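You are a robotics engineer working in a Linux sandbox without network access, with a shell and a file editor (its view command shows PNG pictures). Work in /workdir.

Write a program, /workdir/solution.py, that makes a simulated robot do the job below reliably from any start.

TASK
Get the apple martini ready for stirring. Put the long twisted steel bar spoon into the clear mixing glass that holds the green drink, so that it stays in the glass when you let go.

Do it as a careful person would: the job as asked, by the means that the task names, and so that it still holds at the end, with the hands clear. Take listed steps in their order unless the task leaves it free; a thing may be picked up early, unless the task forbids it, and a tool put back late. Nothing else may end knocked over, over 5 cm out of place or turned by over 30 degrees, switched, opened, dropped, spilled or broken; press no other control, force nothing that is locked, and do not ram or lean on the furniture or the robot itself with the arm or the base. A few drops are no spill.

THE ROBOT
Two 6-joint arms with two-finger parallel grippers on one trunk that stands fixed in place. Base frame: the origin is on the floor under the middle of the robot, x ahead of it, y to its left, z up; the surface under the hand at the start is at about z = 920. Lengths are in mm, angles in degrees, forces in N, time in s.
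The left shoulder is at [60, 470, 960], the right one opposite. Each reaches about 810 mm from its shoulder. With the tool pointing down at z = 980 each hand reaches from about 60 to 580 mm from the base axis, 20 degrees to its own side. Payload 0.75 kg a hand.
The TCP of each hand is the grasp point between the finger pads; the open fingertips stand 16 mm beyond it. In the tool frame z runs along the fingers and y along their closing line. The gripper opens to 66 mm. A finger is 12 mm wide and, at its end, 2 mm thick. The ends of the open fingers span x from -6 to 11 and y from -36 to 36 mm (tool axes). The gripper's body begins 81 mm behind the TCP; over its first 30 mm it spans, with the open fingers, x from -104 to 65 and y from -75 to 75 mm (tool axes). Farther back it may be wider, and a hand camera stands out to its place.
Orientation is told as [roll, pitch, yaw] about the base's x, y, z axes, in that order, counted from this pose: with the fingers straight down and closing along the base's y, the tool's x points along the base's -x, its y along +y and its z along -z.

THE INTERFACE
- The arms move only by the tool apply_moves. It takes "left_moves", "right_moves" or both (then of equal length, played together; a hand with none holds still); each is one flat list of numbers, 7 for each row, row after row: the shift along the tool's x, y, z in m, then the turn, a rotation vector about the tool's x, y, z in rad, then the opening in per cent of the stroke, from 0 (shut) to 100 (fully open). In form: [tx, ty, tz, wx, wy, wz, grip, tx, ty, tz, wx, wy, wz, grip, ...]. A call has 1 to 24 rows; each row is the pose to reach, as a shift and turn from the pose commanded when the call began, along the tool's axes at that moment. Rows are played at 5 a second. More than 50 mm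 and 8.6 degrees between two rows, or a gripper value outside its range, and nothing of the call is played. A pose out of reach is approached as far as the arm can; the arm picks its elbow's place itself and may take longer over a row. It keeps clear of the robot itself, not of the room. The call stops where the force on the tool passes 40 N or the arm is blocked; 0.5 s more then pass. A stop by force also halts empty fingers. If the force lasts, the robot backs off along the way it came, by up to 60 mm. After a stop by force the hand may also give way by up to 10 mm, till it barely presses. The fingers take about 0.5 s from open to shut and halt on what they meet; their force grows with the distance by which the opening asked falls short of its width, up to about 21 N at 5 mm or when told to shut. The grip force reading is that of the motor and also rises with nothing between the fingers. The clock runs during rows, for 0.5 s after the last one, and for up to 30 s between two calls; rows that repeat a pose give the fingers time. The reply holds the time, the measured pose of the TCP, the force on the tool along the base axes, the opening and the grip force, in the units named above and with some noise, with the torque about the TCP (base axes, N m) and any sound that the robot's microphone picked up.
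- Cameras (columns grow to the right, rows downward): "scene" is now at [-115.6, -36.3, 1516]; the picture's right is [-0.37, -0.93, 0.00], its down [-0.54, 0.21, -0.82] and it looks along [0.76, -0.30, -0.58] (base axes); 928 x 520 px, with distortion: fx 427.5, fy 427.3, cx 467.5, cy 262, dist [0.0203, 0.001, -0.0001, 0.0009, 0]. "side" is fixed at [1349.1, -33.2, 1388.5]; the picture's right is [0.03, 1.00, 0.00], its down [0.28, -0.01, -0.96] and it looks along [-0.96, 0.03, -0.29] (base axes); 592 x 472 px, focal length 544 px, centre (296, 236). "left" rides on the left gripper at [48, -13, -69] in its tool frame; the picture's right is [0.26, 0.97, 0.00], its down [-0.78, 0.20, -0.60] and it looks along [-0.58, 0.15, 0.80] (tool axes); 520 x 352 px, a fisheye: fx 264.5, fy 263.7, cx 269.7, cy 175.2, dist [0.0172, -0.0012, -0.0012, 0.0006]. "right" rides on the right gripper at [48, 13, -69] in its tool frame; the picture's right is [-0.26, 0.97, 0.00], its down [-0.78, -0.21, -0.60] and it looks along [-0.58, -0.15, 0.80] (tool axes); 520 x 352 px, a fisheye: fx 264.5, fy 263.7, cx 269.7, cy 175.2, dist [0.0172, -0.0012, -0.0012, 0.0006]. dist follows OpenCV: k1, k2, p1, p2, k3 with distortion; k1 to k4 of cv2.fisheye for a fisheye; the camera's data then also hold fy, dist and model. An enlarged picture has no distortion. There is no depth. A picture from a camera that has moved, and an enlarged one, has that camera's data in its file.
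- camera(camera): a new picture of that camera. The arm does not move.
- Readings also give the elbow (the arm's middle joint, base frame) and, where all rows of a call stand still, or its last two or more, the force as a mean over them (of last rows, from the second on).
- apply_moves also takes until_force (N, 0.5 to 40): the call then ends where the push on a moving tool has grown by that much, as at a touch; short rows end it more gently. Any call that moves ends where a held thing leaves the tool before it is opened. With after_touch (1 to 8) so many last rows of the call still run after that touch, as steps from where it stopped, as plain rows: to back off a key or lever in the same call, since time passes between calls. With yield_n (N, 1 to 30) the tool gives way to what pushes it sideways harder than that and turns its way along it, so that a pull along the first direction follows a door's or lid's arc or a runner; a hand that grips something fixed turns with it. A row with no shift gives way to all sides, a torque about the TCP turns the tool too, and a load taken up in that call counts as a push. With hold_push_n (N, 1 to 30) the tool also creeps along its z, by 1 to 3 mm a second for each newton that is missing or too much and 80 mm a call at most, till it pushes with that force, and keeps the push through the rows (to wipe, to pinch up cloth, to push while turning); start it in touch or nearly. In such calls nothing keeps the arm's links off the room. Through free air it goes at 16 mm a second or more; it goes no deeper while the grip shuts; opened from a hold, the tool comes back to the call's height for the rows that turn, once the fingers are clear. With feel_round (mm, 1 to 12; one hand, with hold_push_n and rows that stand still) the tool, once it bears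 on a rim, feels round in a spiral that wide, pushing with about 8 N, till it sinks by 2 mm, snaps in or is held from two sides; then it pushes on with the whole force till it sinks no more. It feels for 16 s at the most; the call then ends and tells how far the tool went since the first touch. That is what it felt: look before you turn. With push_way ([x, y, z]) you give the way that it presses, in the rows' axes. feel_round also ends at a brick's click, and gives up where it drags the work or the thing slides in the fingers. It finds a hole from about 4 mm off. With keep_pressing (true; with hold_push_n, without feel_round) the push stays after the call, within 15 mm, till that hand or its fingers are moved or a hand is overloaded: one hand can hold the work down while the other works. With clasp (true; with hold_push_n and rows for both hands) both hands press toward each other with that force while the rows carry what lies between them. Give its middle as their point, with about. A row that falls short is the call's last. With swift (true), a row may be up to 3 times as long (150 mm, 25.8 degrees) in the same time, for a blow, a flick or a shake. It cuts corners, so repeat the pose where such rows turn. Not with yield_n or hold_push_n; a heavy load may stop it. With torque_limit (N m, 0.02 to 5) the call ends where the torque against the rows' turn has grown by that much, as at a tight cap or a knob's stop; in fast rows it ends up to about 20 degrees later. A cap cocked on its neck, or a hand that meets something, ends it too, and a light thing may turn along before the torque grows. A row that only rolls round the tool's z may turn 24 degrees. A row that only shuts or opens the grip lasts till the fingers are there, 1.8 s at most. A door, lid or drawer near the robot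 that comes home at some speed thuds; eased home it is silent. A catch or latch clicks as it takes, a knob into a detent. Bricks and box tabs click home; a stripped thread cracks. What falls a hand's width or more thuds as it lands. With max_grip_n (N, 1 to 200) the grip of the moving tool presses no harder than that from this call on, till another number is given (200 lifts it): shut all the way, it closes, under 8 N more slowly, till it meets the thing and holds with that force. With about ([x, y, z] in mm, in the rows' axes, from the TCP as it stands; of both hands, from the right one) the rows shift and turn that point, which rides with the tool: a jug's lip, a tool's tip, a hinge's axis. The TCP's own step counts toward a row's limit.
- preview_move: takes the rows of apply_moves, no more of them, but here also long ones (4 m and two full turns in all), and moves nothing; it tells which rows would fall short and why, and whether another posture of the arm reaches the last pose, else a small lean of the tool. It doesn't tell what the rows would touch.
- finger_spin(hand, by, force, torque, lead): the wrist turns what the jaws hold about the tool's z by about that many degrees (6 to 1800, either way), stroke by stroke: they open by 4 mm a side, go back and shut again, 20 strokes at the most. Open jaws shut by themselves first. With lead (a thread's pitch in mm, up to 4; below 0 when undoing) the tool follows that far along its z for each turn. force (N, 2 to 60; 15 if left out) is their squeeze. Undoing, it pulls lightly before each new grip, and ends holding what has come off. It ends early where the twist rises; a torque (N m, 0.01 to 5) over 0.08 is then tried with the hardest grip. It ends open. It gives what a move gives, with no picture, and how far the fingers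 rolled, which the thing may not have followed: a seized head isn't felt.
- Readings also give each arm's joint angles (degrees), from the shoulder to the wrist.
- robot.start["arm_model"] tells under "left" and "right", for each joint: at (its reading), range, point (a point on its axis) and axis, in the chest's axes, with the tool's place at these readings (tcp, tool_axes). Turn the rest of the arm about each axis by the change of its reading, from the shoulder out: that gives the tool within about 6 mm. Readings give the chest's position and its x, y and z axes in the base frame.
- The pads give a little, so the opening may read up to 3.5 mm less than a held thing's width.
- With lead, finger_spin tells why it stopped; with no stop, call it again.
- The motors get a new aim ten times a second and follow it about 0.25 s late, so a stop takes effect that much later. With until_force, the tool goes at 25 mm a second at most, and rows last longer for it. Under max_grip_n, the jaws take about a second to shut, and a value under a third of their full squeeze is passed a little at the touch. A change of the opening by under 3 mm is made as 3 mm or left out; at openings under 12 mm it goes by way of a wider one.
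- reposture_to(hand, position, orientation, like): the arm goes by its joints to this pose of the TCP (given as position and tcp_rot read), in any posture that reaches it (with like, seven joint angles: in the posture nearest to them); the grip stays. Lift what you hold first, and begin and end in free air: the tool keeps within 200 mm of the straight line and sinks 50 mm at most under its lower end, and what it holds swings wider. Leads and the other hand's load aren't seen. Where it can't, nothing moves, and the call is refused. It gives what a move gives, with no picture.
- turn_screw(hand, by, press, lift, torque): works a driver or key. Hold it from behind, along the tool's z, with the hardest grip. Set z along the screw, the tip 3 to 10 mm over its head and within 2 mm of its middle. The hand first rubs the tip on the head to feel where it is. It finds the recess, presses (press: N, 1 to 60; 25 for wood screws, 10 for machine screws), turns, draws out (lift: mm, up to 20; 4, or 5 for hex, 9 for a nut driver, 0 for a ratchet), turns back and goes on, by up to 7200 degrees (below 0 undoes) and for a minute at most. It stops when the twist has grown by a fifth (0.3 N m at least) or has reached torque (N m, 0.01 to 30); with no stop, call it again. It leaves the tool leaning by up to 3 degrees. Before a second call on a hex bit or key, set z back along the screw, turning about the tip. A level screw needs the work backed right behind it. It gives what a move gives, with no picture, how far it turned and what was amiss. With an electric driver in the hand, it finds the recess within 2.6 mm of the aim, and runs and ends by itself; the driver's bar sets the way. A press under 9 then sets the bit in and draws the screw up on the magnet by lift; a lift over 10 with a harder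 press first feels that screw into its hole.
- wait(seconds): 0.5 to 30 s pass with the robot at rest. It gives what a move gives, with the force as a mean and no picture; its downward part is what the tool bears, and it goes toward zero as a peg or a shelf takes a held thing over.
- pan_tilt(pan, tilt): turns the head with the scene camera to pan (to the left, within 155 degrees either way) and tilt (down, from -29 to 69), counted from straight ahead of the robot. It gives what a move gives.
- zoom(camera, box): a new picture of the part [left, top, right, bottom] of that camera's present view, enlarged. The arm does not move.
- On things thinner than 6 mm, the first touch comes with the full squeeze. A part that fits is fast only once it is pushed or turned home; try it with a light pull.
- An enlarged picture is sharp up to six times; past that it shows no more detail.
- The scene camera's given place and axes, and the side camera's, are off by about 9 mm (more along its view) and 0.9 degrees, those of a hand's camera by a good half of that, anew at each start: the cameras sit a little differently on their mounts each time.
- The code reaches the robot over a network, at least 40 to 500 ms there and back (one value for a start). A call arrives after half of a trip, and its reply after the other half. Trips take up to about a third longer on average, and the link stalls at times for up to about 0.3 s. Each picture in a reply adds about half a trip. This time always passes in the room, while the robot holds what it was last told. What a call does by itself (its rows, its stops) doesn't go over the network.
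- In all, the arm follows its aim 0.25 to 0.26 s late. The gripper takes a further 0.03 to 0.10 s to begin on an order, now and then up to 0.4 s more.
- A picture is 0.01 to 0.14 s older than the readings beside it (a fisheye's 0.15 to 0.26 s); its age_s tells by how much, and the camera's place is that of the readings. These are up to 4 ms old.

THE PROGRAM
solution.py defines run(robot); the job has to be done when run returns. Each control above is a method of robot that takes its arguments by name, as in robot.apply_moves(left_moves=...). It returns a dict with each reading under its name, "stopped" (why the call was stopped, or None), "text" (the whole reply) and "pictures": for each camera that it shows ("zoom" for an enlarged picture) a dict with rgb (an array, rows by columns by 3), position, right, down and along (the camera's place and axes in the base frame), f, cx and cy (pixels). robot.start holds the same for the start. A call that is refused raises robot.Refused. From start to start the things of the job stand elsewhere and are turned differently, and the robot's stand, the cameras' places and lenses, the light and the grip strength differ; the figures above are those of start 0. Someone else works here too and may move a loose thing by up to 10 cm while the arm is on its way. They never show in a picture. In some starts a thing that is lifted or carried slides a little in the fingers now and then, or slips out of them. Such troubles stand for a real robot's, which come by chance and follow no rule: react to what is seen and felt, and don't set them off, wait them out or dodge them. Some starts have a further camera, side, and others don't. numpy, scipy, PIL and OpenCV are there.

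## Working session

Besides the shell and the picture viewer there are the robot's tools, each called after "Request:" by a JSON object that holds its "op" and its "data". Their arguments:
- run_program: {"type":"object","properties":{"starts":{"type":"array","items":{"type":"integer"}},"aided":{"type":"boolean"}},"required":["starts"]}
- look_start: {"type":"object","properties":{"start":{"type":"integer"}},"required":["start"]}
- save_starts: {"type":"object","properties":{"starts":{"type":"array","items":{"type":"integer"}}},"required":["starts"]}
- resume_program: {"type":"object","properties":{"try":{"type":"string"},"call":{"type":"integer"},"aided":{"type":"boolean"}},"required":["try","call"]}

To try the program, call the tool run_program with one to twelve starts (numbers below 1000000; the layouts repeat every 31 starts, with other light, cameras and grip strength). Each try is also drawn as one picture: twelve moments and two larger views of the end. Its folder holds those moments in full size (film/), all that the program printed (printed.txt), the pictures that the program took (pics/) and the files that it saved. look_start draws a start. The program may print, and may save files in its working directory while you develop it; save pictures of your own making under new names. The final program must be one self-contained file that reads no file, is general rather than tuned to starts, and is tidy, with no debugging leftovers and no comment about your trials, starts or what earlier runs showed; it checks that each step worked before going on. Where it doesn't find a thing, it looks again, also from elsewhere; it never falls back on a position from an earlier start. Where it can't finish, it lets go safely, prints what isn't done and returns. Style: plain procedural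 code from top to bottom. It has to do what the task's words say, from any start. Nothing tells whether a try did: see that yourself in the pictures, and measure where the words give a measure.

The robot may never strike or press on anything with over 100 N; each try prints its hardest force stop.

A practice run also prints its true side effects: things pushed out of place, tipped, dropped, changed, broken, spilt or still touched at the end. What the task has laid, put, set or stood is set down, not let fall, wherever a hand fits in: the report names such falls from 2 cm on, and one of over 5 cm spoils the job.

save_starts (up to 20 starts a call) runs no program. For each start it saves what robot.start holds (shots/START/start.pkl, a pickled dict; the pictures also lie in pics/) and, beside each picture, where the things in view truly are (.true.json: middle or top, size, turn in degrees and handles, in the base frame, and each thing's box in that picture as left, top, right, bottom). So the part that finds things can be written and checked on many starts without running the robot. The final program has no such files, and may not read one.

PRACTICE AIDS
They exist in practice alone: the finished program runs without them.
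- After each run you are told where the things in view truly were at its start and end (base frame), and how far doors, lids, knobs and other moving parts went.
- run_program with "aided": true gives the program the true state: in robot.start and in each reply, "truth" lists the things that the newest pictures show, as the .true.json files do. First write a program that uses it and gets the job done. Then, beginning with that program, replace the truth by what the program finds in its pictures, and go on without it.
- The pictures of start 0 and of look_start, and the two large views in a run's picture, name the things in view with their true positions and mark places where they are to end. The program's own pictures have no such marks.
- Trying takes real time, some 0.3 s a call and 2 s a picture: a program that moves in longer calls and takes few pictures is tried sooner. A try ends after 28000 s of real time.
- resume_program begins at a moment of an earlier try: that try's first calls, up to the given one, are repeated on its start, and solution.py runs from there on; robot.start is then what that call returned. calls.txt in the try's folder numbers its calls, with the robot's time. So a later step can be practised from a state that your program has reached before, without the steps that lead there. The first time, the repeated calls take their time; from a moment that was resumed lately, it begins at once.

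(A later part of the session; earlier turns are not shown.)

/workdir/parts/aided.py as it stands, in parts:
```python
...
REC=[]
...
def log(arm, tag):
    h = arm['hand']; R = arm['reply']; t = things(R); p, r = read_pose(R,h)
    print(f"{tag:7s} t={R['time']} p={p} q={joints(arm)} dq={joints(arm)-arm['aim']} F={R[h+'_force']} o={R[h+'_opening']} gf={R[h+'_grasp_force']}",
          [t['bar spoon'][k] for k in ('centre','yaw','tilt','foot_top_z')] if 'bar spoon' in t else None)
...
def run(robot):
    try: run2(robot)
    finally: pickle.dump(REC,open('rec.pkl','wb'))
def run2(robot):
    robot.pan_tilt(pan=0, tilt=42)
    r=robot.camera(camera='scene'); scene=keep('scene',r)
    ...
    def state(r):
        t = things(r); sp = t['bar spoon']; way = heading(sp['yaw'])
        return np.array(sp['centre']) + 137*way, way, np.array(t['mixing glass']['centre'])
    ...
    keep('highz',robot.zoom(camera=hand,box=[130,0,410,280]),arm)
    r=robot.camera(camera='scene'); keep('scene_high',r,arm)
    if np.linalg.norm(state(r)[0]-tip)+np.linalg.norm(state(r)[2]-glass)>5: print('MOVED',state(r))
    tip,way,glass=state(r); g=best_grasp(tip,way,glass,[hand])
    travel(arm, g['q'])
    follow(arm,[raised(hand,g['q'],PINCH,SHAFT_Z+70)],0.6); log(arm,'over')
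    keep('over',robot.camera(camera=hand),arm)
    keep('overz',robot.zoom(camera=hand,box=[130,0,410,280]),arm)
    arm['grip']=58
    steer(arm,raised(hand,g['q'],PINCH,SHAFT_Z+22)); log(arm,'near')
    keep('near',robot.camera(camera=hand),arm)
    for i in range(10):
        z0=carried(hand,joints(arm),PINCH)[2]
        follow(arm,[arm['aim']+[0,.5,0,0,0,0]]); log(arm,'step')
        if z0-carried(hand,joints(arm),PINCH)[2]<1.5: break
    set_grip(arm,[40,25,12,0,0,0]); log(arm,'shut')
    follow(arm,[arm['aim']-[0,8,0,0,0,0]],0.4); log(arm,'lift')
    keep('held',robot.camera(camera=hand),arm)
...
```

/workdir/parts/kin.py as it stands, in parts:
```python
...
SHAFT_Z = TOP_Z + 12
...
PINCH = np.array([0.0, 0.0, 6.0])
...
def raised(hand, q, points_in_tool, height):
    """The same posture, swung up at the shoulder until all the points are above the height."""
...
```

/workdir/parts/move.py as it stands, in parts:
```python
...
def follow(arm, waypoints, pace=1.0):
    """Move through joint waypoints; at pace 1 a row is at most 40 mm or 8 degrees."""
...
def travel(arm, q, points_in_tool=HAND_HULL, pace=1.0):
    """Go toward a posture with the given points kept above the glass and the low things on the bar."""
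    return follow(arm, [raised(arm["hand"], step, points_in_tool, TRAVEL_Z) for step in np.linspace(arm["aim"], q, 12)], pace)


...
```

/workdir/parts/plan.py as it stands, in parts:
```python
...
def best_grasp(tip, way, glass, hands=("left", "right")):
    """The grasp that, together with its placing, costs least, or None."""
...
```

Request:
{"op": "run_program", "data": {"starts": [5,3,0], "aided": true}}

```text
start 5: the program ran to its end; ended at 50 s after 48 calls; force stops 0; side effects: none; picture: runs/005_start5/film.png
truly, at the start (base frame, mm): bar spoon middle [435.0, 101.0, 932.0], turned -133.0 degrees; mixing glass middle [519.0, -86.0, 985.0], turned -165.0 degrees; ice tongs middle [658.0, -465.0, 931.0], turned -87.0 degrees
truly, at the end (base frame, mm): bar spoon middle [553.0, -78.0, 1047.0], turned -159.0 degrees; mixing glass middle [519.0, -86.0, 985.0], turned -165.0 degrees; ice tongs middle [658.0, -465.0, 931.0], turned -87.0 degrees
, -12.0] o=2.9 gf=32.7 [[536.0, -48.0, 1188.0], -116.0, 93, [1054.0, 1323.0]]
    predicted middle [ 534.9  -52.1 1191.3] yaw -121 tilt 72 tip [ 513.3  -88.  1060.8]
in      t=35.0 p=[ 549.9  -60.6 1130.1] q=[-50.1  39.   44.8  24.6  25.3 -42. ] dq=[ 0.1  0.5 -0.6 -0.1  0.4  0.4] F=[3.1, -5.3, 6.0] o=2.9 gf=33.2 [[544.0, -66.0, 1084.0], -143.0, 84, [949.0, 1220.0]]
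    predicted middle [ 543.2  -70.6 1087.3] yaw -150 tilt 73 tip [507.5 -90.9 956.6]
step    t=36.2 p=[ 551.2  -61.4 1121.7] q=[-50.1  39.6  45.   24.9  25.3 -42.2] dq=[ 0.1  0.6 -0.4  0.2  0.4  0.2] F=[4.5, -3.8, 5.9] o=2.9 gf=33.4 [[545.0, -66.0, 1076.0], -145.0, 84, [940.0, 1211.0]]
    predicted middle [ 544.3  -70.9 1078.9] yaw -153 tilt 73 tip [508.  -89.8 948.1]
step    t=37.2 p=[ 551.1  -61.7 1116.7] q=[-50.2  39.7  45.6  25.7  25.  -43.1] dq=[ 0.   0.2  0.2  1.   0.1 -0.7] F=[0.4, -1.9, 5.4] o=2.9 gf=33.6 [[545.0, -67.0, 1071.0], -145.0, 84, [935.0, 1206.0]]
    predicted middle [ 544.   -71.1 1073.9] yaw -153 tilt 73 tip [507.4 -89.7 943.2]
step    t=38.0 p=[ 551.9  -62.7 1106.8] q=[-50.2  40.3  45.6  25.1  25.5 -42.6] dq=[ 0.   0.3  0.2  0.4  0.6 -0.2] F=[-17.3, 24.7, -6.8] o=2.9 gf=32.8 [[544.0, -68.0, 1061.0], -148.0, 82, [926.0, 1196.0]]
    predicted middle [ 544.2  -71.5 1063.9] yaw -156 tilt 72 tip [505.6 -88.4 933.6]
step    t=38.9 p=[ 551.5  -64.  1105.9] q=[-50.2  40.4  45.7  24.9  25.1 -42.5] dq=[ 0.  -0.1  0.3  0.2  0.2 -0.1] F=[-6.9, 8.2, 2.1] o=2.9 gf=33.4 [[544.0, -69.0, 1060.0], -148.0, 82, [926.0, 1195.0]]
    predicted middle [ 543.8  -73.  1063.1] yaw -156 tilt 72 tip [505.1 -90.1 932.8]
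step    t=39.7 p=[ 552.3  -64.3 1104.5] q=[-50.2  40.6  45.7  25.3  24.9 -42.9] dq=[ 0.  -0.4  0.3  0.6 -0.  -0.5] F=[-6.2, 9.4, 3.5] o=2.9 gf=33.1 [[543.0, -70.0, 1059.0], -148.0, 81, [926.0, 1193.0]]
    predicted middle [ 544.6  -73.3 1061.7] yaw -156 tilt 72 tip [506.  -90.6 931.4]
open    t=42.3 p=[ 552.6  -63.8 1103.9] q=[-50.2  40.6  45.7  25.6  25.  -43.4] dq=[ 0.  -0.4  0.3  0.9  0.1 -1. ] F=[2.7, -2.0, 1.7] o=40.0 gf=0.0 [[553.0, -78.0, 1047.0], -159.0, 56, [926.0, 1168.0]]
away    t=44.5 p=[ 512.8  -33.8 1112. ] q=[-51.3  28.8  62.2  27.6  24.8 -45.5] dq=[ 0.1  3.  -0.9  0.5  0.4 -0.2] F=[17.4, -20.5, 3.2] o=40.0 gf=0.0 [[553.0, -78.0, 1047.0], -159.0, 56, [926.0, 1168.0]]
end     t=49.4 p=[ 310.2  470.1 1152.2] q=[ -0.2 -17.9  90.8   0.3 107.5  -0.1] dq=[-0.2  1.1 -0.2  0.3 -0.5 -0.1] F=[12.0, -2.1, 9.4] o=40.0 gf=0.0 [[553.0, -78.0, 1047.0], -159.0, 56, [926.0, 1168.0]]

start 3: the program ran to its end; ended at 58 s after 46 calls; force stops 0; side effects: none; picture: runs/005_start3/film.png
truly, at the start (base frame, mm): bar spoon middle [492.0, -131.0, 932.0], turned 138.0 degrees; mixing glass middle [520.0, 58.0, 985.0], turned -51.0 degrees; ice tongs middle [608.0, -365.0, 931.0], turned -87.0 degrees; measuring jug middle [670.0, 473.0, 974.0], turned -78.0 degrees; measuring teaspoon middle [599.0, 285.0, 923.0], turned -81.0 degrees
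truly, at the end (base frame, mm): bar spoon middle [554.0, 55.0, 1047.0], turned 173.0 degrees; mixing glass middle [520.0, 58.0, 985.0], turned -51.0 degrees; measuring teaspoon middle [599.0, 285.0, 923.0], turned -81.0 degrees; ice tongs middle [608.0, -365.0, 931.0], turned -87.0 degrees; measuring jug middle [670.0, 473.0, 974.0], turned -78.0 degrees; measuring tablespoon middle [682.0, 276.0, 925.0], turned -86.0 degrees
.9 24.2 23.  -9.9] dq=[ 0.4  0.5  0.2 -1.   0.1  0.2] F=[-20.3, -14.0, -10.2] o=3.1 gf=22.0 [[534.0, 30.0, 1207.0], 118.0, 93, [1071.0, 1343.0]]
    predicted middle [ 537.5   33.8 1193.6] yaw 131 tilt 76 tip [ 515.9   58.8 1060.6]
in      t=40.9 p=[ 555.    41.  1133.1] q=[43.5 35.5 50.6 22.7 22.4 -8.5] dq=[-0.1  0.6 -1.2 -1.9  0.6  1.2] F=[4.4, 2.7, 6.4] o=3.1 gf=22.1 [[545.0, 46.0, 1103.0], 152.0, 84, [966.0, 1239.0]]
    predicted middle [ 546.9   48.7 1090.1] yaw 165 tilt 74 tip [510.   58.7 958.5]
step    t=42.7 p=[ 554.5   43.6 1126.7] q=[43.6 36.  50.7 24.3 22.5 -9.9] dq=[-0.   0.6 -1.1 -0.3  0.7 -0.2] F=[2.8, 2.6, 6.0] o=3.1 gf=21.7 [[545.0, 49.0, 1096.0], 154.0, 84, [960.0, 1233.0]]
    predicted middle [ 545.9   51.2 1083.8] yaw 166 tilt 73 tip [507.6  60.7 952.6]
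step    t=43.7 p=[ 556.9   43.6 1117.2] q=[43.6 36.6 50.7 22.6 22.6 -8.2] dq=[-0.   0.7 -1.1 -2.   0.8  1.5] F=[-5.8, -5.6, -0.1] o=3.1 gf=22.1 [[547.0, 48.0, 1087.0], 156.0, 83, [951.0, 1224.0]]
    predicted middle [ 548.    50.7 1074.3] yaw 168 tilt 73 tip [508.4  58.8 943.3]
step    t=44.7 p=[ 557.6   44.3 1113.5] q=[43.6 36.9 50.8 22.9 22.3 -8.5] dq=[-0.   0.5 -1.  -1.7  0.5  1.2] F=[4.3, 1.1, 6.2] o=3.1 gf=21.8 [[547.0, 49.0, 1083.0], 157.0, 82, [947.0, 1220.0]]
    predicted middle [ 548.6   51.3 1070.6] yaw 169 tilt 73 tip [508.8  59.2 939.7]
step    t=45.7 p=[ 558.6   45.6 1106.3] q=[43.6 37.5 50.8 23.1 22.3 -8.5] dq=[-0.   0.6 -1.  -1.5  0.5  1.2] F=[-2.8, -1.8, 2.8] o=3.1 gf=22.3 [[548.0, 50.0, 1076.0], 158.0, 82, [940.0, 1212.0]]
    predicted middle [ 549.2   52.4 1063.4] yaw 170 tilt 72 tip [508.1  59.9 932.9]
step    t=46.6 p=[ 558.4   47.8 1097.3] q=[43.6 38.2 50.8 24.  22.6 -9.7] dq=[-0.   0.8 -1.  -0.6  0.8 -0. ] F=[-13.0, -10.7, -2.9] o=3.1 gf=21.6 [[548.0, 52.0, 1067.0], 161.0, 81, [930.0, 1203.0]]
    predicted middle [ 548.6   54.  1054.4] yaw 173 tilt 72 tip [506.7  59.4 924.1]
open    t=49.6 p=[ 558.3   47.3 1096.2] q=[43.6 38.2 50.8 23.6 22.8 -9.3] dq=[-0.   0.8 -1.  -1.   1.   0.4] F=[-4.9, -2.9, 0.2] o=39.4 gf=0.0 [[554.0, 55.0, 1047.0], 173.0, 56, [926.0, 1169.0]]
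away    t=51.8 p=[ 526.     5.2 1116.5] q=[ 42.9  25.4  67.2  25.   21.7 -11.1] dq=[ 0.3  2.5 -0.5 -1.4 -0.2  0.7] F=[17.6, 14.9, 3.0] o=39.4 gf=0.0 [[554.0, 55.0, 1047.0], 173.0, 56, [926.0, 1169.0]]
end     t=56.6 p=[ 308.9 -468.7 1153.7] q=[  0.3 -18.2  90.8   0.  107.5  -0.1] dq=[ 0.3  0.8 -0.2  0.  -0.5 -0.1] F=[10.1, 1.2, 6.7] o=39.4 gf=0.1 [[554.0, 55.0, 1047.0], 173.0, 56, [926.0, 1169.0]]

start 0: the program ran to its end; ended at 58 s after 45 calls; force stops 0; side effects: none; picture: runs/005_start0/film.png
truly, at the start (base frame, mm): bar spoon middle [522.0, 65.0, 932.0], turned -171.0 degrees; mixing glass middle [485.0, -98.0, 985.0], turned 115.0 degrees; ice tongs middle [608.0, -415.0, 931.0], turned -87.0 degrees; measuring jug middle [670.0, 423.0, 974.0], turned -78.0 degrees
truly, at the end (base frame, mm): bar spoon middle [585.0, 35.0, 932.0], turned -171.0 degrees; mixing glass middle [485.0, -98.0, 985.0], turned 115.0 degrees; ice tongs middle [608.0, -415.0, 931.0], turned -87.0 degrees; measuring jug middle [670.0, 423.0, 974.0], turned -78.0 degrees
.1] q=[-56.8  25.3  79.5   1.1 -43.3  16.5] dq=[0.  0.  0.5 0.1 0.4 0.9] F=[-7.8, 13.1, -1.4] o=0.0 gf=16.3 [[585.0, 35.0, 932.0], -171.0, 0, [918.0, 946.0]]
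    predicted middle [ 432.7  -81.8 1189. ] yaw -13 tilt 65 tip [ 488.9  -94.3 1064.7]
in      t=38.6 p=[ 438.   -93.6 1125.2] q=[-55.5  33.7  79.9   3.1 -43.7  14.4] dq=[ 0.2 -0.   0.2  0.9  0.2  0.1] F=[-2.9, 3.0, 3.9] o=0.0 gf=16.7 [[585.0, 35.0, 932.0], -171.0, 0, [918.0, 946.0]]
    predicted middle [ 455.4  -97.4 1086.7] yaw 4 tilt 70 tip [501.1 -94.4 957.6]
step    t=40.3 p=[ 440.2  -93.7 1119.9] q=[-55.5  34.1  79.9   2.4 -43.6  14.9] dq=[ 0.2 -0.1  0.2  0.2  0.3  0.6] F=[-0.8, 1.7, 5.0] o=0.0 gf=16.5 [[585.0, 35.0, 932.0], -171.0, 0, [918.0, 946.0]]
    predicted middle [ 457.3  -97.2 1081.3] yaw 5 tilt 71 tip [502.  -93.3 951.8]
step    t=41.3 p=[ 440.9  -94.8 1113.3] q=[-55.5  34.6  79.9   2.3 -43.5  14.9] dq=[ 0.2 -0.1  0.2  0.1  0.4  0.6] F=[-0.6, 0.8, 4.2] o=0.0 gf=16.2 [[585.0, 35.0, 932.0], -171.0, 0, [918.0, 946.0]]
    predicted middle [ 457.7  -98.  1074.5] yaw 7 tilt 71 tip [501.5 -92.9 944.8]
step    t=42.2 p=[ 441.7  -96.  1105.9] q=[-55.5  35.3  80.    2.3 -43.7  14.9] dq=[0.2 0.1 0.3 0.1 0.2 0.6] F=[-4.3, 5.2, 4.6] o=0.0 gf=16.5 [[585.0, 35.0, 932.0], -171.0, 0, [918.0, 946.0]]
    predicted middle [ 458.4  -98.9 1067.1] yaw 8 tilt 71 tip [501.7 -93.  937.2]
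step    t=43.1 p=[ 442.4  -97.2 1099.6] q=[-55.5  35.8  80.    2.4 -43.7  14.9] dq=[0.2 0.1 0.3 0.2 0.2 0.6] F=[-3.6, 5.6, 4.1] o=0.0 gf=16.7 [[585.0, 35.0, 932.0], -171.0, 0, [918.0, 946.0]]
    predicted middle [ 458.9  -99.8 1060.6] yaw 9 tilt 72 tip [501.5 -92.8 930.6]
step    t=44.1 p=[ 442.9  -98.1 1093.8] q=[-55.5  36.3  80.    2.4 -43.7  14.9] dq=[0.2 0.1 0.3 0.2 0.2 0.6] F=[-3.4, 5.3, 4.5] o=0.0 gf=16.5 [[585.0, 35.0, 932.0], -171.0, 0, [918.0, 946.0]]
    predicted middle [ 459.1 -100.4 1054.7] yaw 11 tilt 72 tip [501.  -92.6 924.5]
open    t=47.4 p=[ 443.1  -98.3 1092.4] q=[-55.5  36.4  80.    2.4 -43.6  14.9] dq=[0.2 0.2 0.3 0.2 0.3 0.6] F=[-1.4, 3.4, 3.5] o=40.0 gf=0.0 [[585.0, 35.0, 932.0], -171.0, 0, [918.0, 946.0]]
away    t=49.6 p=[ 413.6  -56.2 1111.6] q=[-55.5  25.   94.7   2.7 -45.2  14.8] dq=[-0.1  2.5 -0.5  0.3  0.7  0.7] F=[10.9, -14.8, -4.0] o=40.0 gf=0.1 [[585.0, 35.0, 932.0], -171.0, 0, [918.0, 946.0]]
end     t=57.4 p=[ 305.2  472.  1153.1] q=[  0.5 -18.6  91.2  -0.  107.9   0.9] dq=[ 0.5  0.4  0.2 -0.  -0.1  0.9] F=[4.6, -0.4, -2.6] o=40.0 gf=0.0 [[585.0, 35.0, 932.0], -171.0, 0, [918.0, 946.0]]
```

```bash
cd /workdir; head -16 runs/005_start0/printed.txt | cut -c1-260; echo; head -16 runs/005_start3/printed.txt | cut -c1-220
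```

```text
{'cost': np.float64(12.246587697386088), 'hand': 'left', 'q': array([-35.2,  46.4,  44.7, -10.5,  65.1, -43.9]), 'length': 180, 'angle': 100, 'roll': 24, 'gap': np.float64(74.78556097020731)}
high    t=6.8 p=[ 542.6   90.8 1127.6] q=[-35.3  28.5  45.6  -9.8  65.5 -43.9] dq=[-0.1 -0.3  0.9  0.7  0.4  0. ] F=[-18.3, 14.0, -11.2] o=66.0 gf=0.0 [[522.0, 65.0, 932.0], -171.0, 0, [918.0, 946.0]]
over    t=11.1 p=[ 561.    75.7 1003. ] q=[-35.3  40.2  45.4 -10.1  64.9 -43.8] dq=[-0.1 -0.   0.7  0.4 -0.2  0.1] F=[-13.3, 8.8, -1.8] o=66.0 gf=0.1 [[575.0, 40.0, 932.0], -171.0, 0, [918.0, 946.0]]
near    t=13.3 p=[563.9  73.  963.5] q=[-35.3  44.4  44.2 -10.3  65.1 -44.1] dq=[-0.1 -0.1  0.2  0.7 -0.1 -0. ] F=[-11.8, 7.7, -0.9] o=38.0 gf=0.1 [[585.0, 35.0, 932.0], -171.0, 0, [918.0, 946.0]]
step    t=14.7 p=[564.3  72.7 958. ] q=[-35.3  45.1  43.9 -10.3  65.4 -44.1] dq=[-0.1  0.1 -0.1  0.7  0.2 -0. ] F=[2.9, -2.3, 4.8] o=38.0 gf=0.0 [[585.0, 35.0, 932.0], -171.0, 0, [918.0, 946.0]]
step    t=15.6 p=[563.7  72.9 954.8] q=[-35.2  45.3  44.1 -10.7  65.3 -44. ] dq=[-0.  -0.2  0.1  0.3  0.1  0.1] F=[0.1, -0.6, 5.8] o=38.0 gf=0.2 [[585.0, 35.0, 932.0], -171.0, 0, [918.0, 946.0]]
step    t=16.6 p=[563.7  73.1 954.4] q=[-35.2  45.3  44.2 -10.8  65.2 -43.9] dq=[-0.  -0.7  0.2  0.2 -0.   0.2] F=[-22.4, 13.9, 0.9] o=37.7 gf=0.0 [[585.0, 35.0, 932.0], -171.0, 0, [918.0, 946.0]]
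shut    t=18.9 p=[564.4  74.7 947.7] q=[-35.1  46.1  43.6 -10.6  65.9 -43.9] dq=[ 0.1  0.1 -0.4  0.4  0.7  0.2] F=[-0.3, 0.8, 7.7] o=0.0 gf=16.5 [[585.0, 35.0, 932.0], -171.0, 0, [918.0, 946.0]]
lift    t=21.2 p=[ 564.5   75.3 1008.2] q=[-35.1  40.9  43.2 -10.5  65.8 -44.1] dq=[ 0.1  2.9 -0.8  0.5  0.6 -0. ] F=[11.3, -6.5, -2.5] o=0.0 gf=16.5 [[585.0, 35.0, 932.0], -171.0, 0, [918.0, 946.0]]
    predicted middle [524.1  65.8 999.7] yaw -171 tilt 5 tip [389.3  43.6 988.9]
{'cost': np.float64(7.495886922840615), 'q': array([-55.7,  35.7,  79.7,   2.2, -43.9,  14.3]), 'lean': array([-1. , -0.1,  0. ]), 'gap': np.float64(22.808872964823323), 'how': (0, -120)}
hover   t=28.7 p=[ 409.2  -52.6 1268.9] q=[-55.8  21.4  79.3   1.8 -42.9  15.2] dq=[-0.1  0.4 -0.4 -0.4  1.   0.9] F=[3.6, -4.7, 6.3] o=0.0 gf=16.3 [[585.0, 35.0, 932.0], -171.0, 0, [918.0, 946.0]]
    predicted middle [ 430.8  -62.9 1233.9] yaw -18 tilt 63 tip [ 490.9  -82.3 1112.4]
watch   t=32.5 p=[ 389.  -393.7 1274. ] q=[ -4.6   4.2  46.3  36.6 120.7 -63.8] dq=[ 0.  -0.2 -0.1 -0.2  0.   0.5] F=[-15.8, 2.6, -21.5] o=66.0 gf=0.0 [[585.0, 35.0, 932.0], -171.0, 0, [918.0, 946.0]]
entry   t=35.4 p=[ 412.2  -73.4 1225.1] q=[-56.8  25.3  79.5   1.1 -43.3  16.5] dq=[0.  0.  0.5 0.1 0.4 0.9] F=[-7.8, 13.1, -1.4] o=0.0 gf=16.3 [[585.0, 35.0, 932.0], -171.0, 0, [918.0, 946.0]]
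    predicted middle [ 432.7  -81.8 1189. ] yaw -13 tilt 65 tip [ 488.9  -94.3 1064.7]

{'cost': 0.7949999999999999, 'hand': 'right', 'q': array([29.6, 42.8, 48.2, 11.4, 86.5, 70.6]), 'length': 180, 'angle': 80, 'roll': -6, 'gap': np.float64(92.57025511096538)}
high    t=6.5 p=[ 501.1 -177.7 1125.6] q=[29.5 23.  48.5 10.8 87.2 70.2] dq=[-0.1  0.1  0.3 -0.6  0.7 -0.4] F=[-18.8, -11.3, -12.2] o=66.0 gf=0.1 [[492.0, -131.0, 932.0], 138.0, 0, [918.0, 946.0]]
over    t=11.1 p=[ 524.4 -161.9 1008.7] q=[29.7 36.2 47.1 10.9 87.1 70.8] dq=[ 0.1  0.6 -1.1 -0.5  0.6  0.2] F=[-4.5, -2.8, 1.7] o=66.0 gf=0.0 [[492.0, -131.0, 932.0], 138.0, 0, [918.0, 946.0]]
near    t=13.5 p=[ 524.5 -161.1  962.7] q=[29.6 40.3 48.3 11.2 86.5 70.8] dq=[ 0.1  0.3 -1.1 -0.7  0.6  0.4] F=[4.1, 2.7, 5.9] o=37.9 gf=0.1 [[492.0, -131.0, 932.0], 138.0, 0, [918.0, 946.0]]
step    t=14.9 p=[ 523.9 -161.4  956.9] q=[29.6 40.5 49.  11.5 86.  70.7] dq=[ 0.1 -0.  -0.4 -0.4  0.1  0.3] F=[0.2, 0.8, 4.6] o=37.9 gf=0.1 [[492.0, -131.0, 932.0], 138.0, 0, [918.0, 946.0]]
step    t=15.8 p=[ 523.7 -161.7  950.7] q=[29.6 41.2 48.9 11.5 86.2 70.7] dq=[ 0.1  0.2 -0.5 -0.4  0.3  0.3] F=[-10.9, -5.5, -0.7] o=37.9 gf=0.0 [[492.0, -131.0, 932.0], 138.0, 0, [918.0, 946.0]]
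step    t=16.8 p=[ 522.5 -162.3  943.4] q=[29.6 41.9 49.  11.5 86.4 70.7] dq=[ 0.1  0.4 -0.4 -0.4  0.5  0.3] F=[-23.5, -12.1, -6.3] o=37.9 gf=0.0 [[492.0, -131.0, 932.0], 138.0, 0, [918.0, 946.0]]
step    t=17.8 p=[ 523.1 -161.9  939.4] q=[29.5 42.3 49.  11.5 86.2 70.7] dq=[ 0.   0.3 -0.4 -0.4  0.3  0.3] F=[-13.6, -7.3, -0.5] o=37.9 gf=0.1 [[492.0, -131.0, 932.0], 138.0, 0, [918.0, 946.0]]
step    t=18.8 p=[ 523.2 -161.9  938.3] q=[29.5 42.4 49.  11.5 86.2 70.7] dq=[ 0.  -0.1 -0.4 -0.4  0.3  0.3] F=[-7.9, -4.7, 2.8] o=38.2 gf=0.0 [[492.0, -131.0, 932.0], 138.0, 0, [918.0, 946.0]]
shut    t=20.9 p=[ 523.5 -162.1  935.8] q=[29.5 42.8 48.7 11.6 86.4 70.6] dq=[ 0.   0.3 -0.7 -0.3  0.5  0.2] F=[-22.8, -12.5, 0.9] o=3.1 gf=22.2 [[493.0, -130.0, 932.0], 138.0, 0, [918.0, 946.0]]
lift    t=23.1 p=[ 523.  -163.5  991.7] q=[29.5 37.  48.9 11.4 86.4 70.5] dq=[ 0.   2.5 -0.5 -0.5  0.5  0.1] F=[19.3, 12.0, 3.5] o=3.1 gf=21.7 [[493.0, -130.0, 988.0], 137.0, 6, [968.0, 1008.0]]
    predicted middle [ 491.3 -133.2  984.5] yaw 138 tilt 2 tip [389.9 -41.2 980.2]
{'cost': np.float64(0.7939376539461522), 'q': array([43.6, 36.9, 51.8, 24.6, 21.8, -9.7]), 'lean': array([ 1. , -0.2,  0. ]), 'gap': np.float64(37.18308201163588), 'how': (0, -60)}
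hover   t=30.3 p=[ 515.4    6.3 1274.6] q=[43.6 23.3 50.9 22.9 23.1 -8.3] dq=[-0.   0.7 -0.9 -1.7  1.3  1.4] F=[-6.8, -6.2, -2.0] o=3.1 gf=21.8 [[509.0, 16.0, 1246.0], 112.0, 95, [1110.0, 1382.0]]
    predicted middle [ 513.1   20.  1232.4] yaw 124 tilt 76 tip [ 494.2   48.4 1099.7]
watch   t=34.1 p=[ 418.2  357.5 1263.7] q=[ -1.3   8.   44.2 -35.3 115.3  59.1] dq=[ 0.3 -0.3  0.4  0.3 -0.1 -0.1] F=[-17.9, 0.6, -20.6] o=66.0 gf=0.0 [[509.0, 17.0, 1246.0], 111.0, 95, [1110.0, 1383.0]]
```

View /workdir/runs/005_start3/film.png

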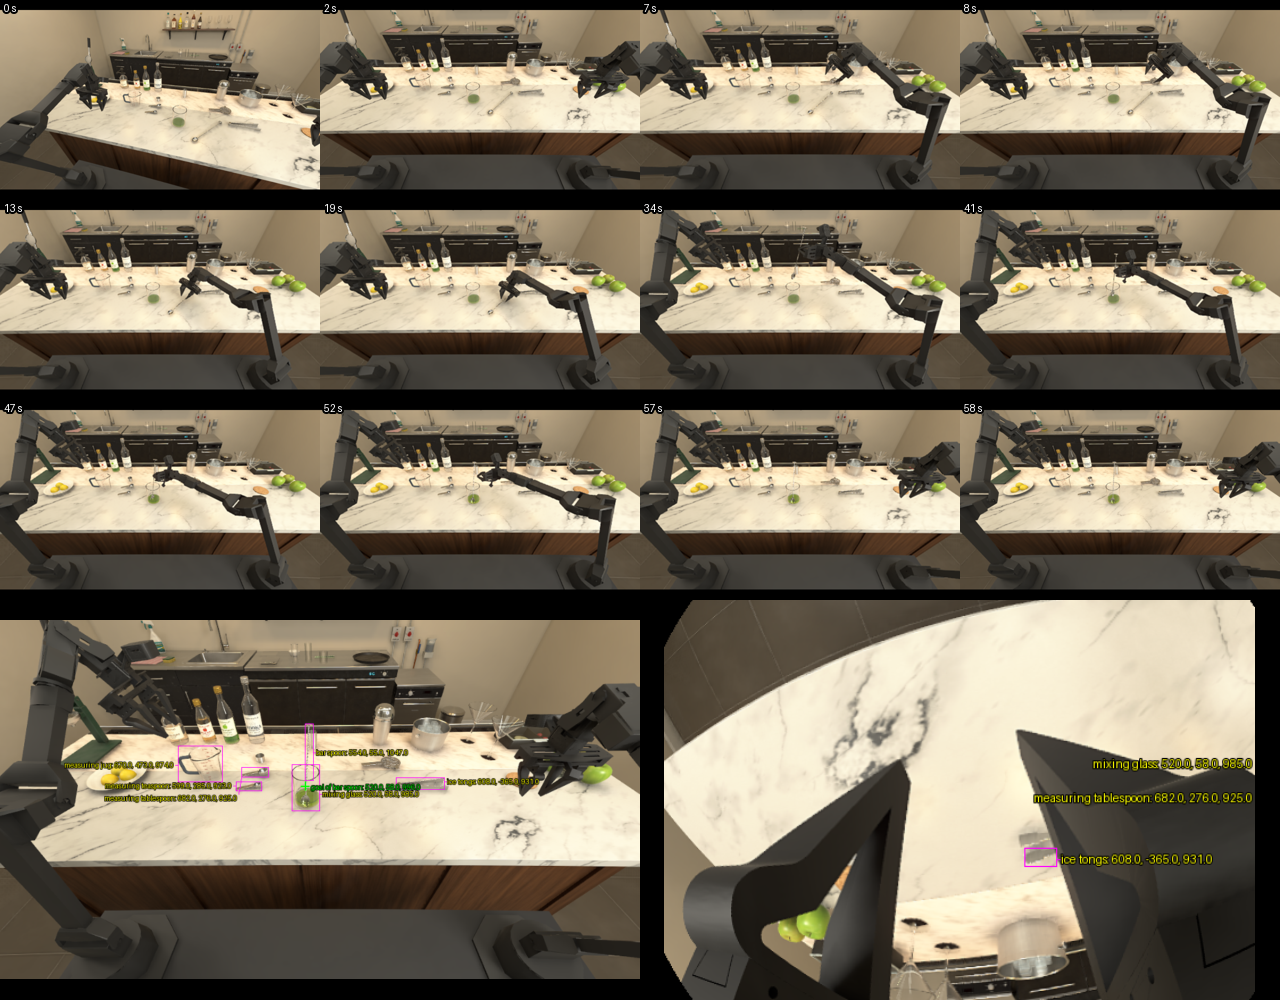

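```bash
cd /workdir; sed -i 's/^FLOOR_Z = .*/FLOOR_Z = TOP_Z + 11/' parts/kin.py; python3 - <<'E'
s=open('parts/aided.py').read()
s=s.replace("""    arm['grip']=58
""","""    r=robot.wait(seconds=1.5)
    if np.linalg.norm(state(r)[0]-tip)+np.linalg.norm(state(r)[2]-glass)>5:
        print('MOVED',state(r)); tip,way,glass=state(r); g=best_grasp(tip,way,glass,[hand])
        if g is None: return
        travel(arm, g['q']); follow(arm,[raised(hand,g['q'],PINCH,SHAFT_Z+70)],0.6); log(arm,'over')
    arm['grip']=58
""")
s=s.replace("""    finally: pickle.dump(REC,open('rec.pkl','wb'))""","""    finally:
        pickle.dump(REC,open('rec.pkl','wb')); open('log.txt','w').write('\\n'.join(LINES))""")
s=s.replace("REC=[]\n","REC=[]\nLINES=[]\ndef print(*a): LINES.append(' '.join(str(x) for x in a))\n")
open('parts/aided.py','w').write(s)
E
cat parts/kin.py parts/cam.py parts/plan.py parts/move.py parts/aided.py > solution.py
```

```text
(no output)
```

Request:
{"op": "run_program", "data": {"starts": [1,2,4,6,8,11,12,13,17,18,22,27], "aided": true}}

```text
start 1: the program ran to its end; ended at 60 s after 50 calls; force stops 0; side effects: none; picture: runs/006_start1/film.png
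truly, at the start (base frame, mm): bar spoon middle [330.0, 132.0, 932.0], turned -82.0 degrees; mixing glass middle [474.0, -115.0, 985.0], turned -47.0 degrees; ice tongs middle [558.0, -415.0, 931.0], turned -87.0 degrees; measuring jug middle [620.0, 423.0, 974.0], turned -78.0 degrees; measuring teaspoon middle [549.0, 235.0, 923.0], turned -81.0 degrees
truly, at the end (base frame, mm): bar spoon middle [464.0, -82.0, 1047.0], turned -59.0 degrees; mixing glass middle [474.0, -115.0, 985.0], turned -47.0 degrees; measuring jug middle [620.0, 423.0, 974.0], turned -78.0 degrees; ice tongs middle [558.0, -415.0, 931.0], turned -87.0 degrees; measuring teaspoon middle [549.0, 235.0, 923.0], turned -81.0 degrees

start 2: the program ran to its end; ended at 51 s after 47 calls; force stops 0; side effects: none; picture: runs/006_start2/film.png
truly, at the start (base frame, mm): bar spoon middle [405.0, -95.0, 932.0], turned -175.0 degrees; mixing glass middle [456.0, 59.0, 985.0], turned -176.0 degrees; ice tongs middle [608.0, -415.0, 931.0], turned -87.0 degrees; measuring jug middle [670.0, 423.0, 974.0], turned -78.0 degrees
truly, at the end (base frame, mm): bar spoon middle [564.0, 108.0, 932.0], turned 79.0 degrees; mixing glass middle [456.0, 59.0, 985.0], turned -176.0 degrees; ice tongs middle [608.0, -415.0, 931.0], turned -87.0 degrees; measuring jug middle [670.0, 423.0, 974.0], turned -78.0 degrees; measuring teaspoon middle [599.0, 235.0, 924.0], turned -79.0 degrees

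start 4: the program ran to its end; ended at 53 s after 47 calls; force stops 0; side effects: none; picture: runs/006_start4/film.png
truly, at the start (base frame, mm): bar spoon middle [357.0, 69.0, 932.0], turned 174.0 degrees; mixing glass middle [430.0, -85.0, 985.0], turned 38.0 degrees; ice tongs middle [558.0, -365.0, 931.0], turned -87.0 degrees; measuring jug middle [620.0, 473.0, 974.0], turned -78.0 degrees; measuring teaspoon middle [549.0, 285.0, 923.0], turned -81.0 degrees
truly, at the end (base frame, mm): bar spoon middle [390.0, 134.0, 932.0], turned 173.0 degrees; mixing glass middle [430.0, -85.0, 985.0], turned 38.0 degrees; measuring jug middle [620.0, 473.0, 974.0], turned -78.0 degrees; measuring teaspoon middle [549.0, 285.0, 923.0], turned -81.0 degrees; ice tongs middle [558.0, -365.0, 931.0], turned -87.0 degrees; measuring tablespoon middle [632.0, 276.0, 925.0], turned -86.0 degrees

start 6: the program ran to its end; ended at 57 s after 48 calls; force stops 0; side effects: none; picture: runs/006_start6/film.png
truly, at the start (base frame, mm): bar spoon middle [426.0, 191.0, 932.0], turned -75.0 degrees; mixing glass middle [548.0, 108.0, 985.0], turned 179.0 degrees; ice tongs middle [658.0, -415.0, 931.0], turned -87.0 degrees
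truly, at the end (base frame, mm): bar spoon middle [569.0, 81.0, 1047.0], turned 125.0 degrees; mixing glass middle [548.0, 108.0, 985.0], turned 179.0 degrees; ice tongs middle [658.0, -415.0, 931.0], turned -87.0 degrees

start 8: the program ran to its end; ended at 56 s after 47 calls; force stops 0; side effects: none; picture: runs/006_start8/film.png
truly, at the start (base frame, mm): bar spoon middle [414.0, -44.0, 932.0], turned -111.0 degrees; mixing glass middle [571.0, 35.0, 985.0], turned 36.0 degrees; ice tongs middle [658.0, -415.0, 931.0], turned -87.0 degrees
truly, at the end (base frame, mm): bar spoon middle [426.0, -22.0, 932.0], turned -104.0 degrees; mixing glass middle [571.0, 35.0, 985.0], turned 36.0 degrees; ice tongs middle [658.0, -415.0, 931.0], turned -87.0 degrees

start 11: the program ran to its end; ended at 52 s after 47 calls; force stops 0; side effects: none; picture: runs/006_start11/film.png
truly, at the start (base frame, mm): bar spoon middle [514.0, -198.0, 932.0], turned 90.0 degrees; mixing glass middle [376.0, -30.0, 985.0], turned -144.0 degrees; ice tongs middle [608.0, -415.0, 931.0], turned -87.0 degrees; measuring jug middle [670.0, 423.0, 974.0], turned -78.0 degrees
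truly, at the end (base frame, mm): bar spoon middle [491.0, -274.0, 932.0], turned 90.0 degrees; mixing glass middle [376.0, -30.0, 985.0], turned -144.0 degrees; ice tongs middle [608.0, -415.0, 931.0], turned -87.0 degrees

start 12: the program ran to its end; ended at 74 s after 49 calls; force stops 0; side effects: none; picture: runs/006_start12/film.png
truly, at the start (base frame, mm): bar spoon middle [488.0, 154.0, 932.0], turned -176.0 degrees; mixing glass middle [418.0, 38.0, 985.0], turned -69.0 degrees; ice tongs middle [608.0, -365.0, 931.0], turned -87.0 degrees; measuring jug middle [670.0, 473.0, 974.0], turned -78.0 degrees; measuring teaspoon middle [599.0, 285.0, 923.0], turned -81.0 degrees
truly, at the end (base frame, mm): bar spoon middle [420.0, 77.0, 1045.0], turned -93.0 degrees; mixing glass middle [418.0, 38.0, 985.0], turned -69.0 degrees; measuring jug middle [670.0, 473.0, 974.0], turned -78.0 degrees; measuring teaspoon middle [599.0, 285.0, 923.0], turned -81.0 degrees

start 13: the program ran to its end; ended at 76 s after 52 calls; force stops 0; side effects: none; picture: runs/006_start13/film.png
truly, at the start (base frame, mm): bar spoon middle [343.0, -232.0, 932.0], turned 73.0 degrees; mixing glass middle [499.0, -141.0, 985.0], turned -119.0 degrees; measuring jug middle [670.0, 423.0, 974.0], turned -78.0 degrees
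truly, at the end (base frame, mm): bar spoon middle [525.0, -119.0, 1047.0], turned -140.0 degrees; mixing glass middle [499.0, -141.0, 985.0], turned -119.0 degrees; ice tongs middle [608.0, -415.0, 931.0], turned -87.0 degrees; measuring teaspoon middle [599.0, 235.0, 923.0], turned -81.0 degrees; measuring tablespoon middle [683.0, 226.0, 925.0], turned -86.0 degrees

start 17: the program ran to its end; ended at 58 s after 49 calls; force stops 0; side effects: none; picture: runs/006_start17/film.png
truly, at the start (base frame, mm): bar spoon middle [536.0, -199.0, 932.0], turned -171.0 degrees; mixing glass middle [500.0, 2.0, 985.0], turned -22.0 degrees; ice tongs middle [608.0, -465.0, 931.0], turned -87.0 degrees; measuring jug middle [670.0, 373.0, 974.0], turned -78.0 degrees
truly, at the end (base frame, mm): bar spoon middle [464.0, 16.0, 1046.0], turned -15.0 degrees; mixing glass middle [501.0, 4.0, 985.0], turned -21.0 degrees; ice tongs middle [608.0, -465.0, 931.0], turned -87.0 degrees; measuring jug middle [670.0, 373.0, 974.0], turned -78.0 degrees; measuring teaspoon middle [599.0, 185.0, 923.0], turned -81.0 degrees

start 18: the program ran to its end; ended at 69 s after 48 calls; force stops 0; side effects: none; picture: runs/006_start18/film.png
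truly, at the start (base frame, mm): bar spoon middle [517.0, -115.0, 932.0], turned 166.0 degrees; mixing glass middle [465.0, 54.0, 985.0], turned -30.0 degrees; ice tongs middle [608.0, -365.0, 931.0], turned -87.0 degrees; measuring jug middle [670.0, 473.0, 974.0], turned -78.0 degrees; measuring teaspoon middle [599.0, 285.0, 923.0], turned -81.0 degrees
truly, at the end (base frame, mm): bar spoon middle [472.0, -121.0, 932.0], turned 166.0 degrees; mixing glass middle [465.0, 54.0, 985.0], turned -30.0 degrees; ice tongs middle [608.0, -365.0, 931.0], turned -87.0 degrees; measuring teaspoon middle [599.0, 285.0, 923.0], turned -81.0 degrees

start 22: the program ran to its end; ended at 55 s after 48 calls; force stops 0; side effects: none; picture: runs/006_start22/film.png
truly, at the start (base frame, mm): bar spoon middle [452.0, 165.0, 932.0], turned -79.0 degrees; mixing glass middle [538.0, -58.0, 985.0], turned 82.0 degrees; ice tongs middle [608.0, -415.0, 931.0], turned -87.0 degrees; measuring jug middle [670.0, 423.0, 974.0], turned -78.0 degrees
truly, at the end (base frame, mm): bar spoon middle [529.0, -91.0, 1048.0], turned 63.0 degrees; mixing glass middle [538.0, -58.0, 985.0], turned 82.0 degrees; ice tongs middle [608.0, -415.0, 931.0], turned -87.0 degrees; measuring jug middle [670.0, 423.0, 974.0], turned -78.0 degrees; measuring teaspoon middle [599.0, 235.0, 923.0], turned -81.0 degrees

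start 27: the program ran to its end; ended at 49 s after 48 calls; force stops 0; side effects: none; picture: runs/006_start27/film.png
truly, at the start (base frame, mm): bar spoon middle [258.0, -93.0, 932.0], turned -82.0 degrees; mixing glass middle [470.0, -7.0, 985.0], turned 42.0 degrees; ice tongs middle [558.0, -465.0, 931.0], turned -87.0 degrees; measuring jug middle [620.0, 373.0, 974.0], turned -78.0 degrees; lemon half middle [615.0, 676.0, 932.0], turned -90.0 degrees; lemon half middle [585.0, 727.0, 932.0], turned 50.0 degrees
truly, at the end (base frame, mm): bar spoon middle [495.0, 16.0, 1047.0], turned -134.0 degrees; mixing glass middle [470.0, -7.0, 985.0], turned 42.0 degrees; ice tongs middle [558.0, -465.0, 931.0], turned -87.0 degrees; measuring jug middle [620.0, 373.0, 974.0], turned -78.0 degrees; measuring teaspoon middle [549.0, 185.0, 923.0], turned -81.0 degrees
```

```bash
cd /workdir; grep -E "MOVED|stopped" runs/006*/log.txt | cut -c1-300
```

```text
runs/006_start12/log.txt:MOVED (array([414.3, 141.4, 932. ]), array([-1. , -0.1,  0. ]), array([418.,  38., 985.]))
runs/006_start13/log.txt:MOVED (array([ 415.8, -187.3,  932. ]), array([0.3, 1. , 0. ]), array([ 499., -141.,  985.]))
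runs/006_start18/log.txt:MOVED (array([328.1, -87.9, 932. ]), array([-1. ,  0.2,  0. ]), array([465.,  54., 985.]))
runs/006_start18/log.txt:A move stopped early: stopped in row 7 (right hand): the held thing left the tool; the commanded pose is now the measured one
runs/006_start8/log.txt:A move stopped early: stopped in row 5 (left hand): the held thing left the tool; the commanded pose is now the measured one
```

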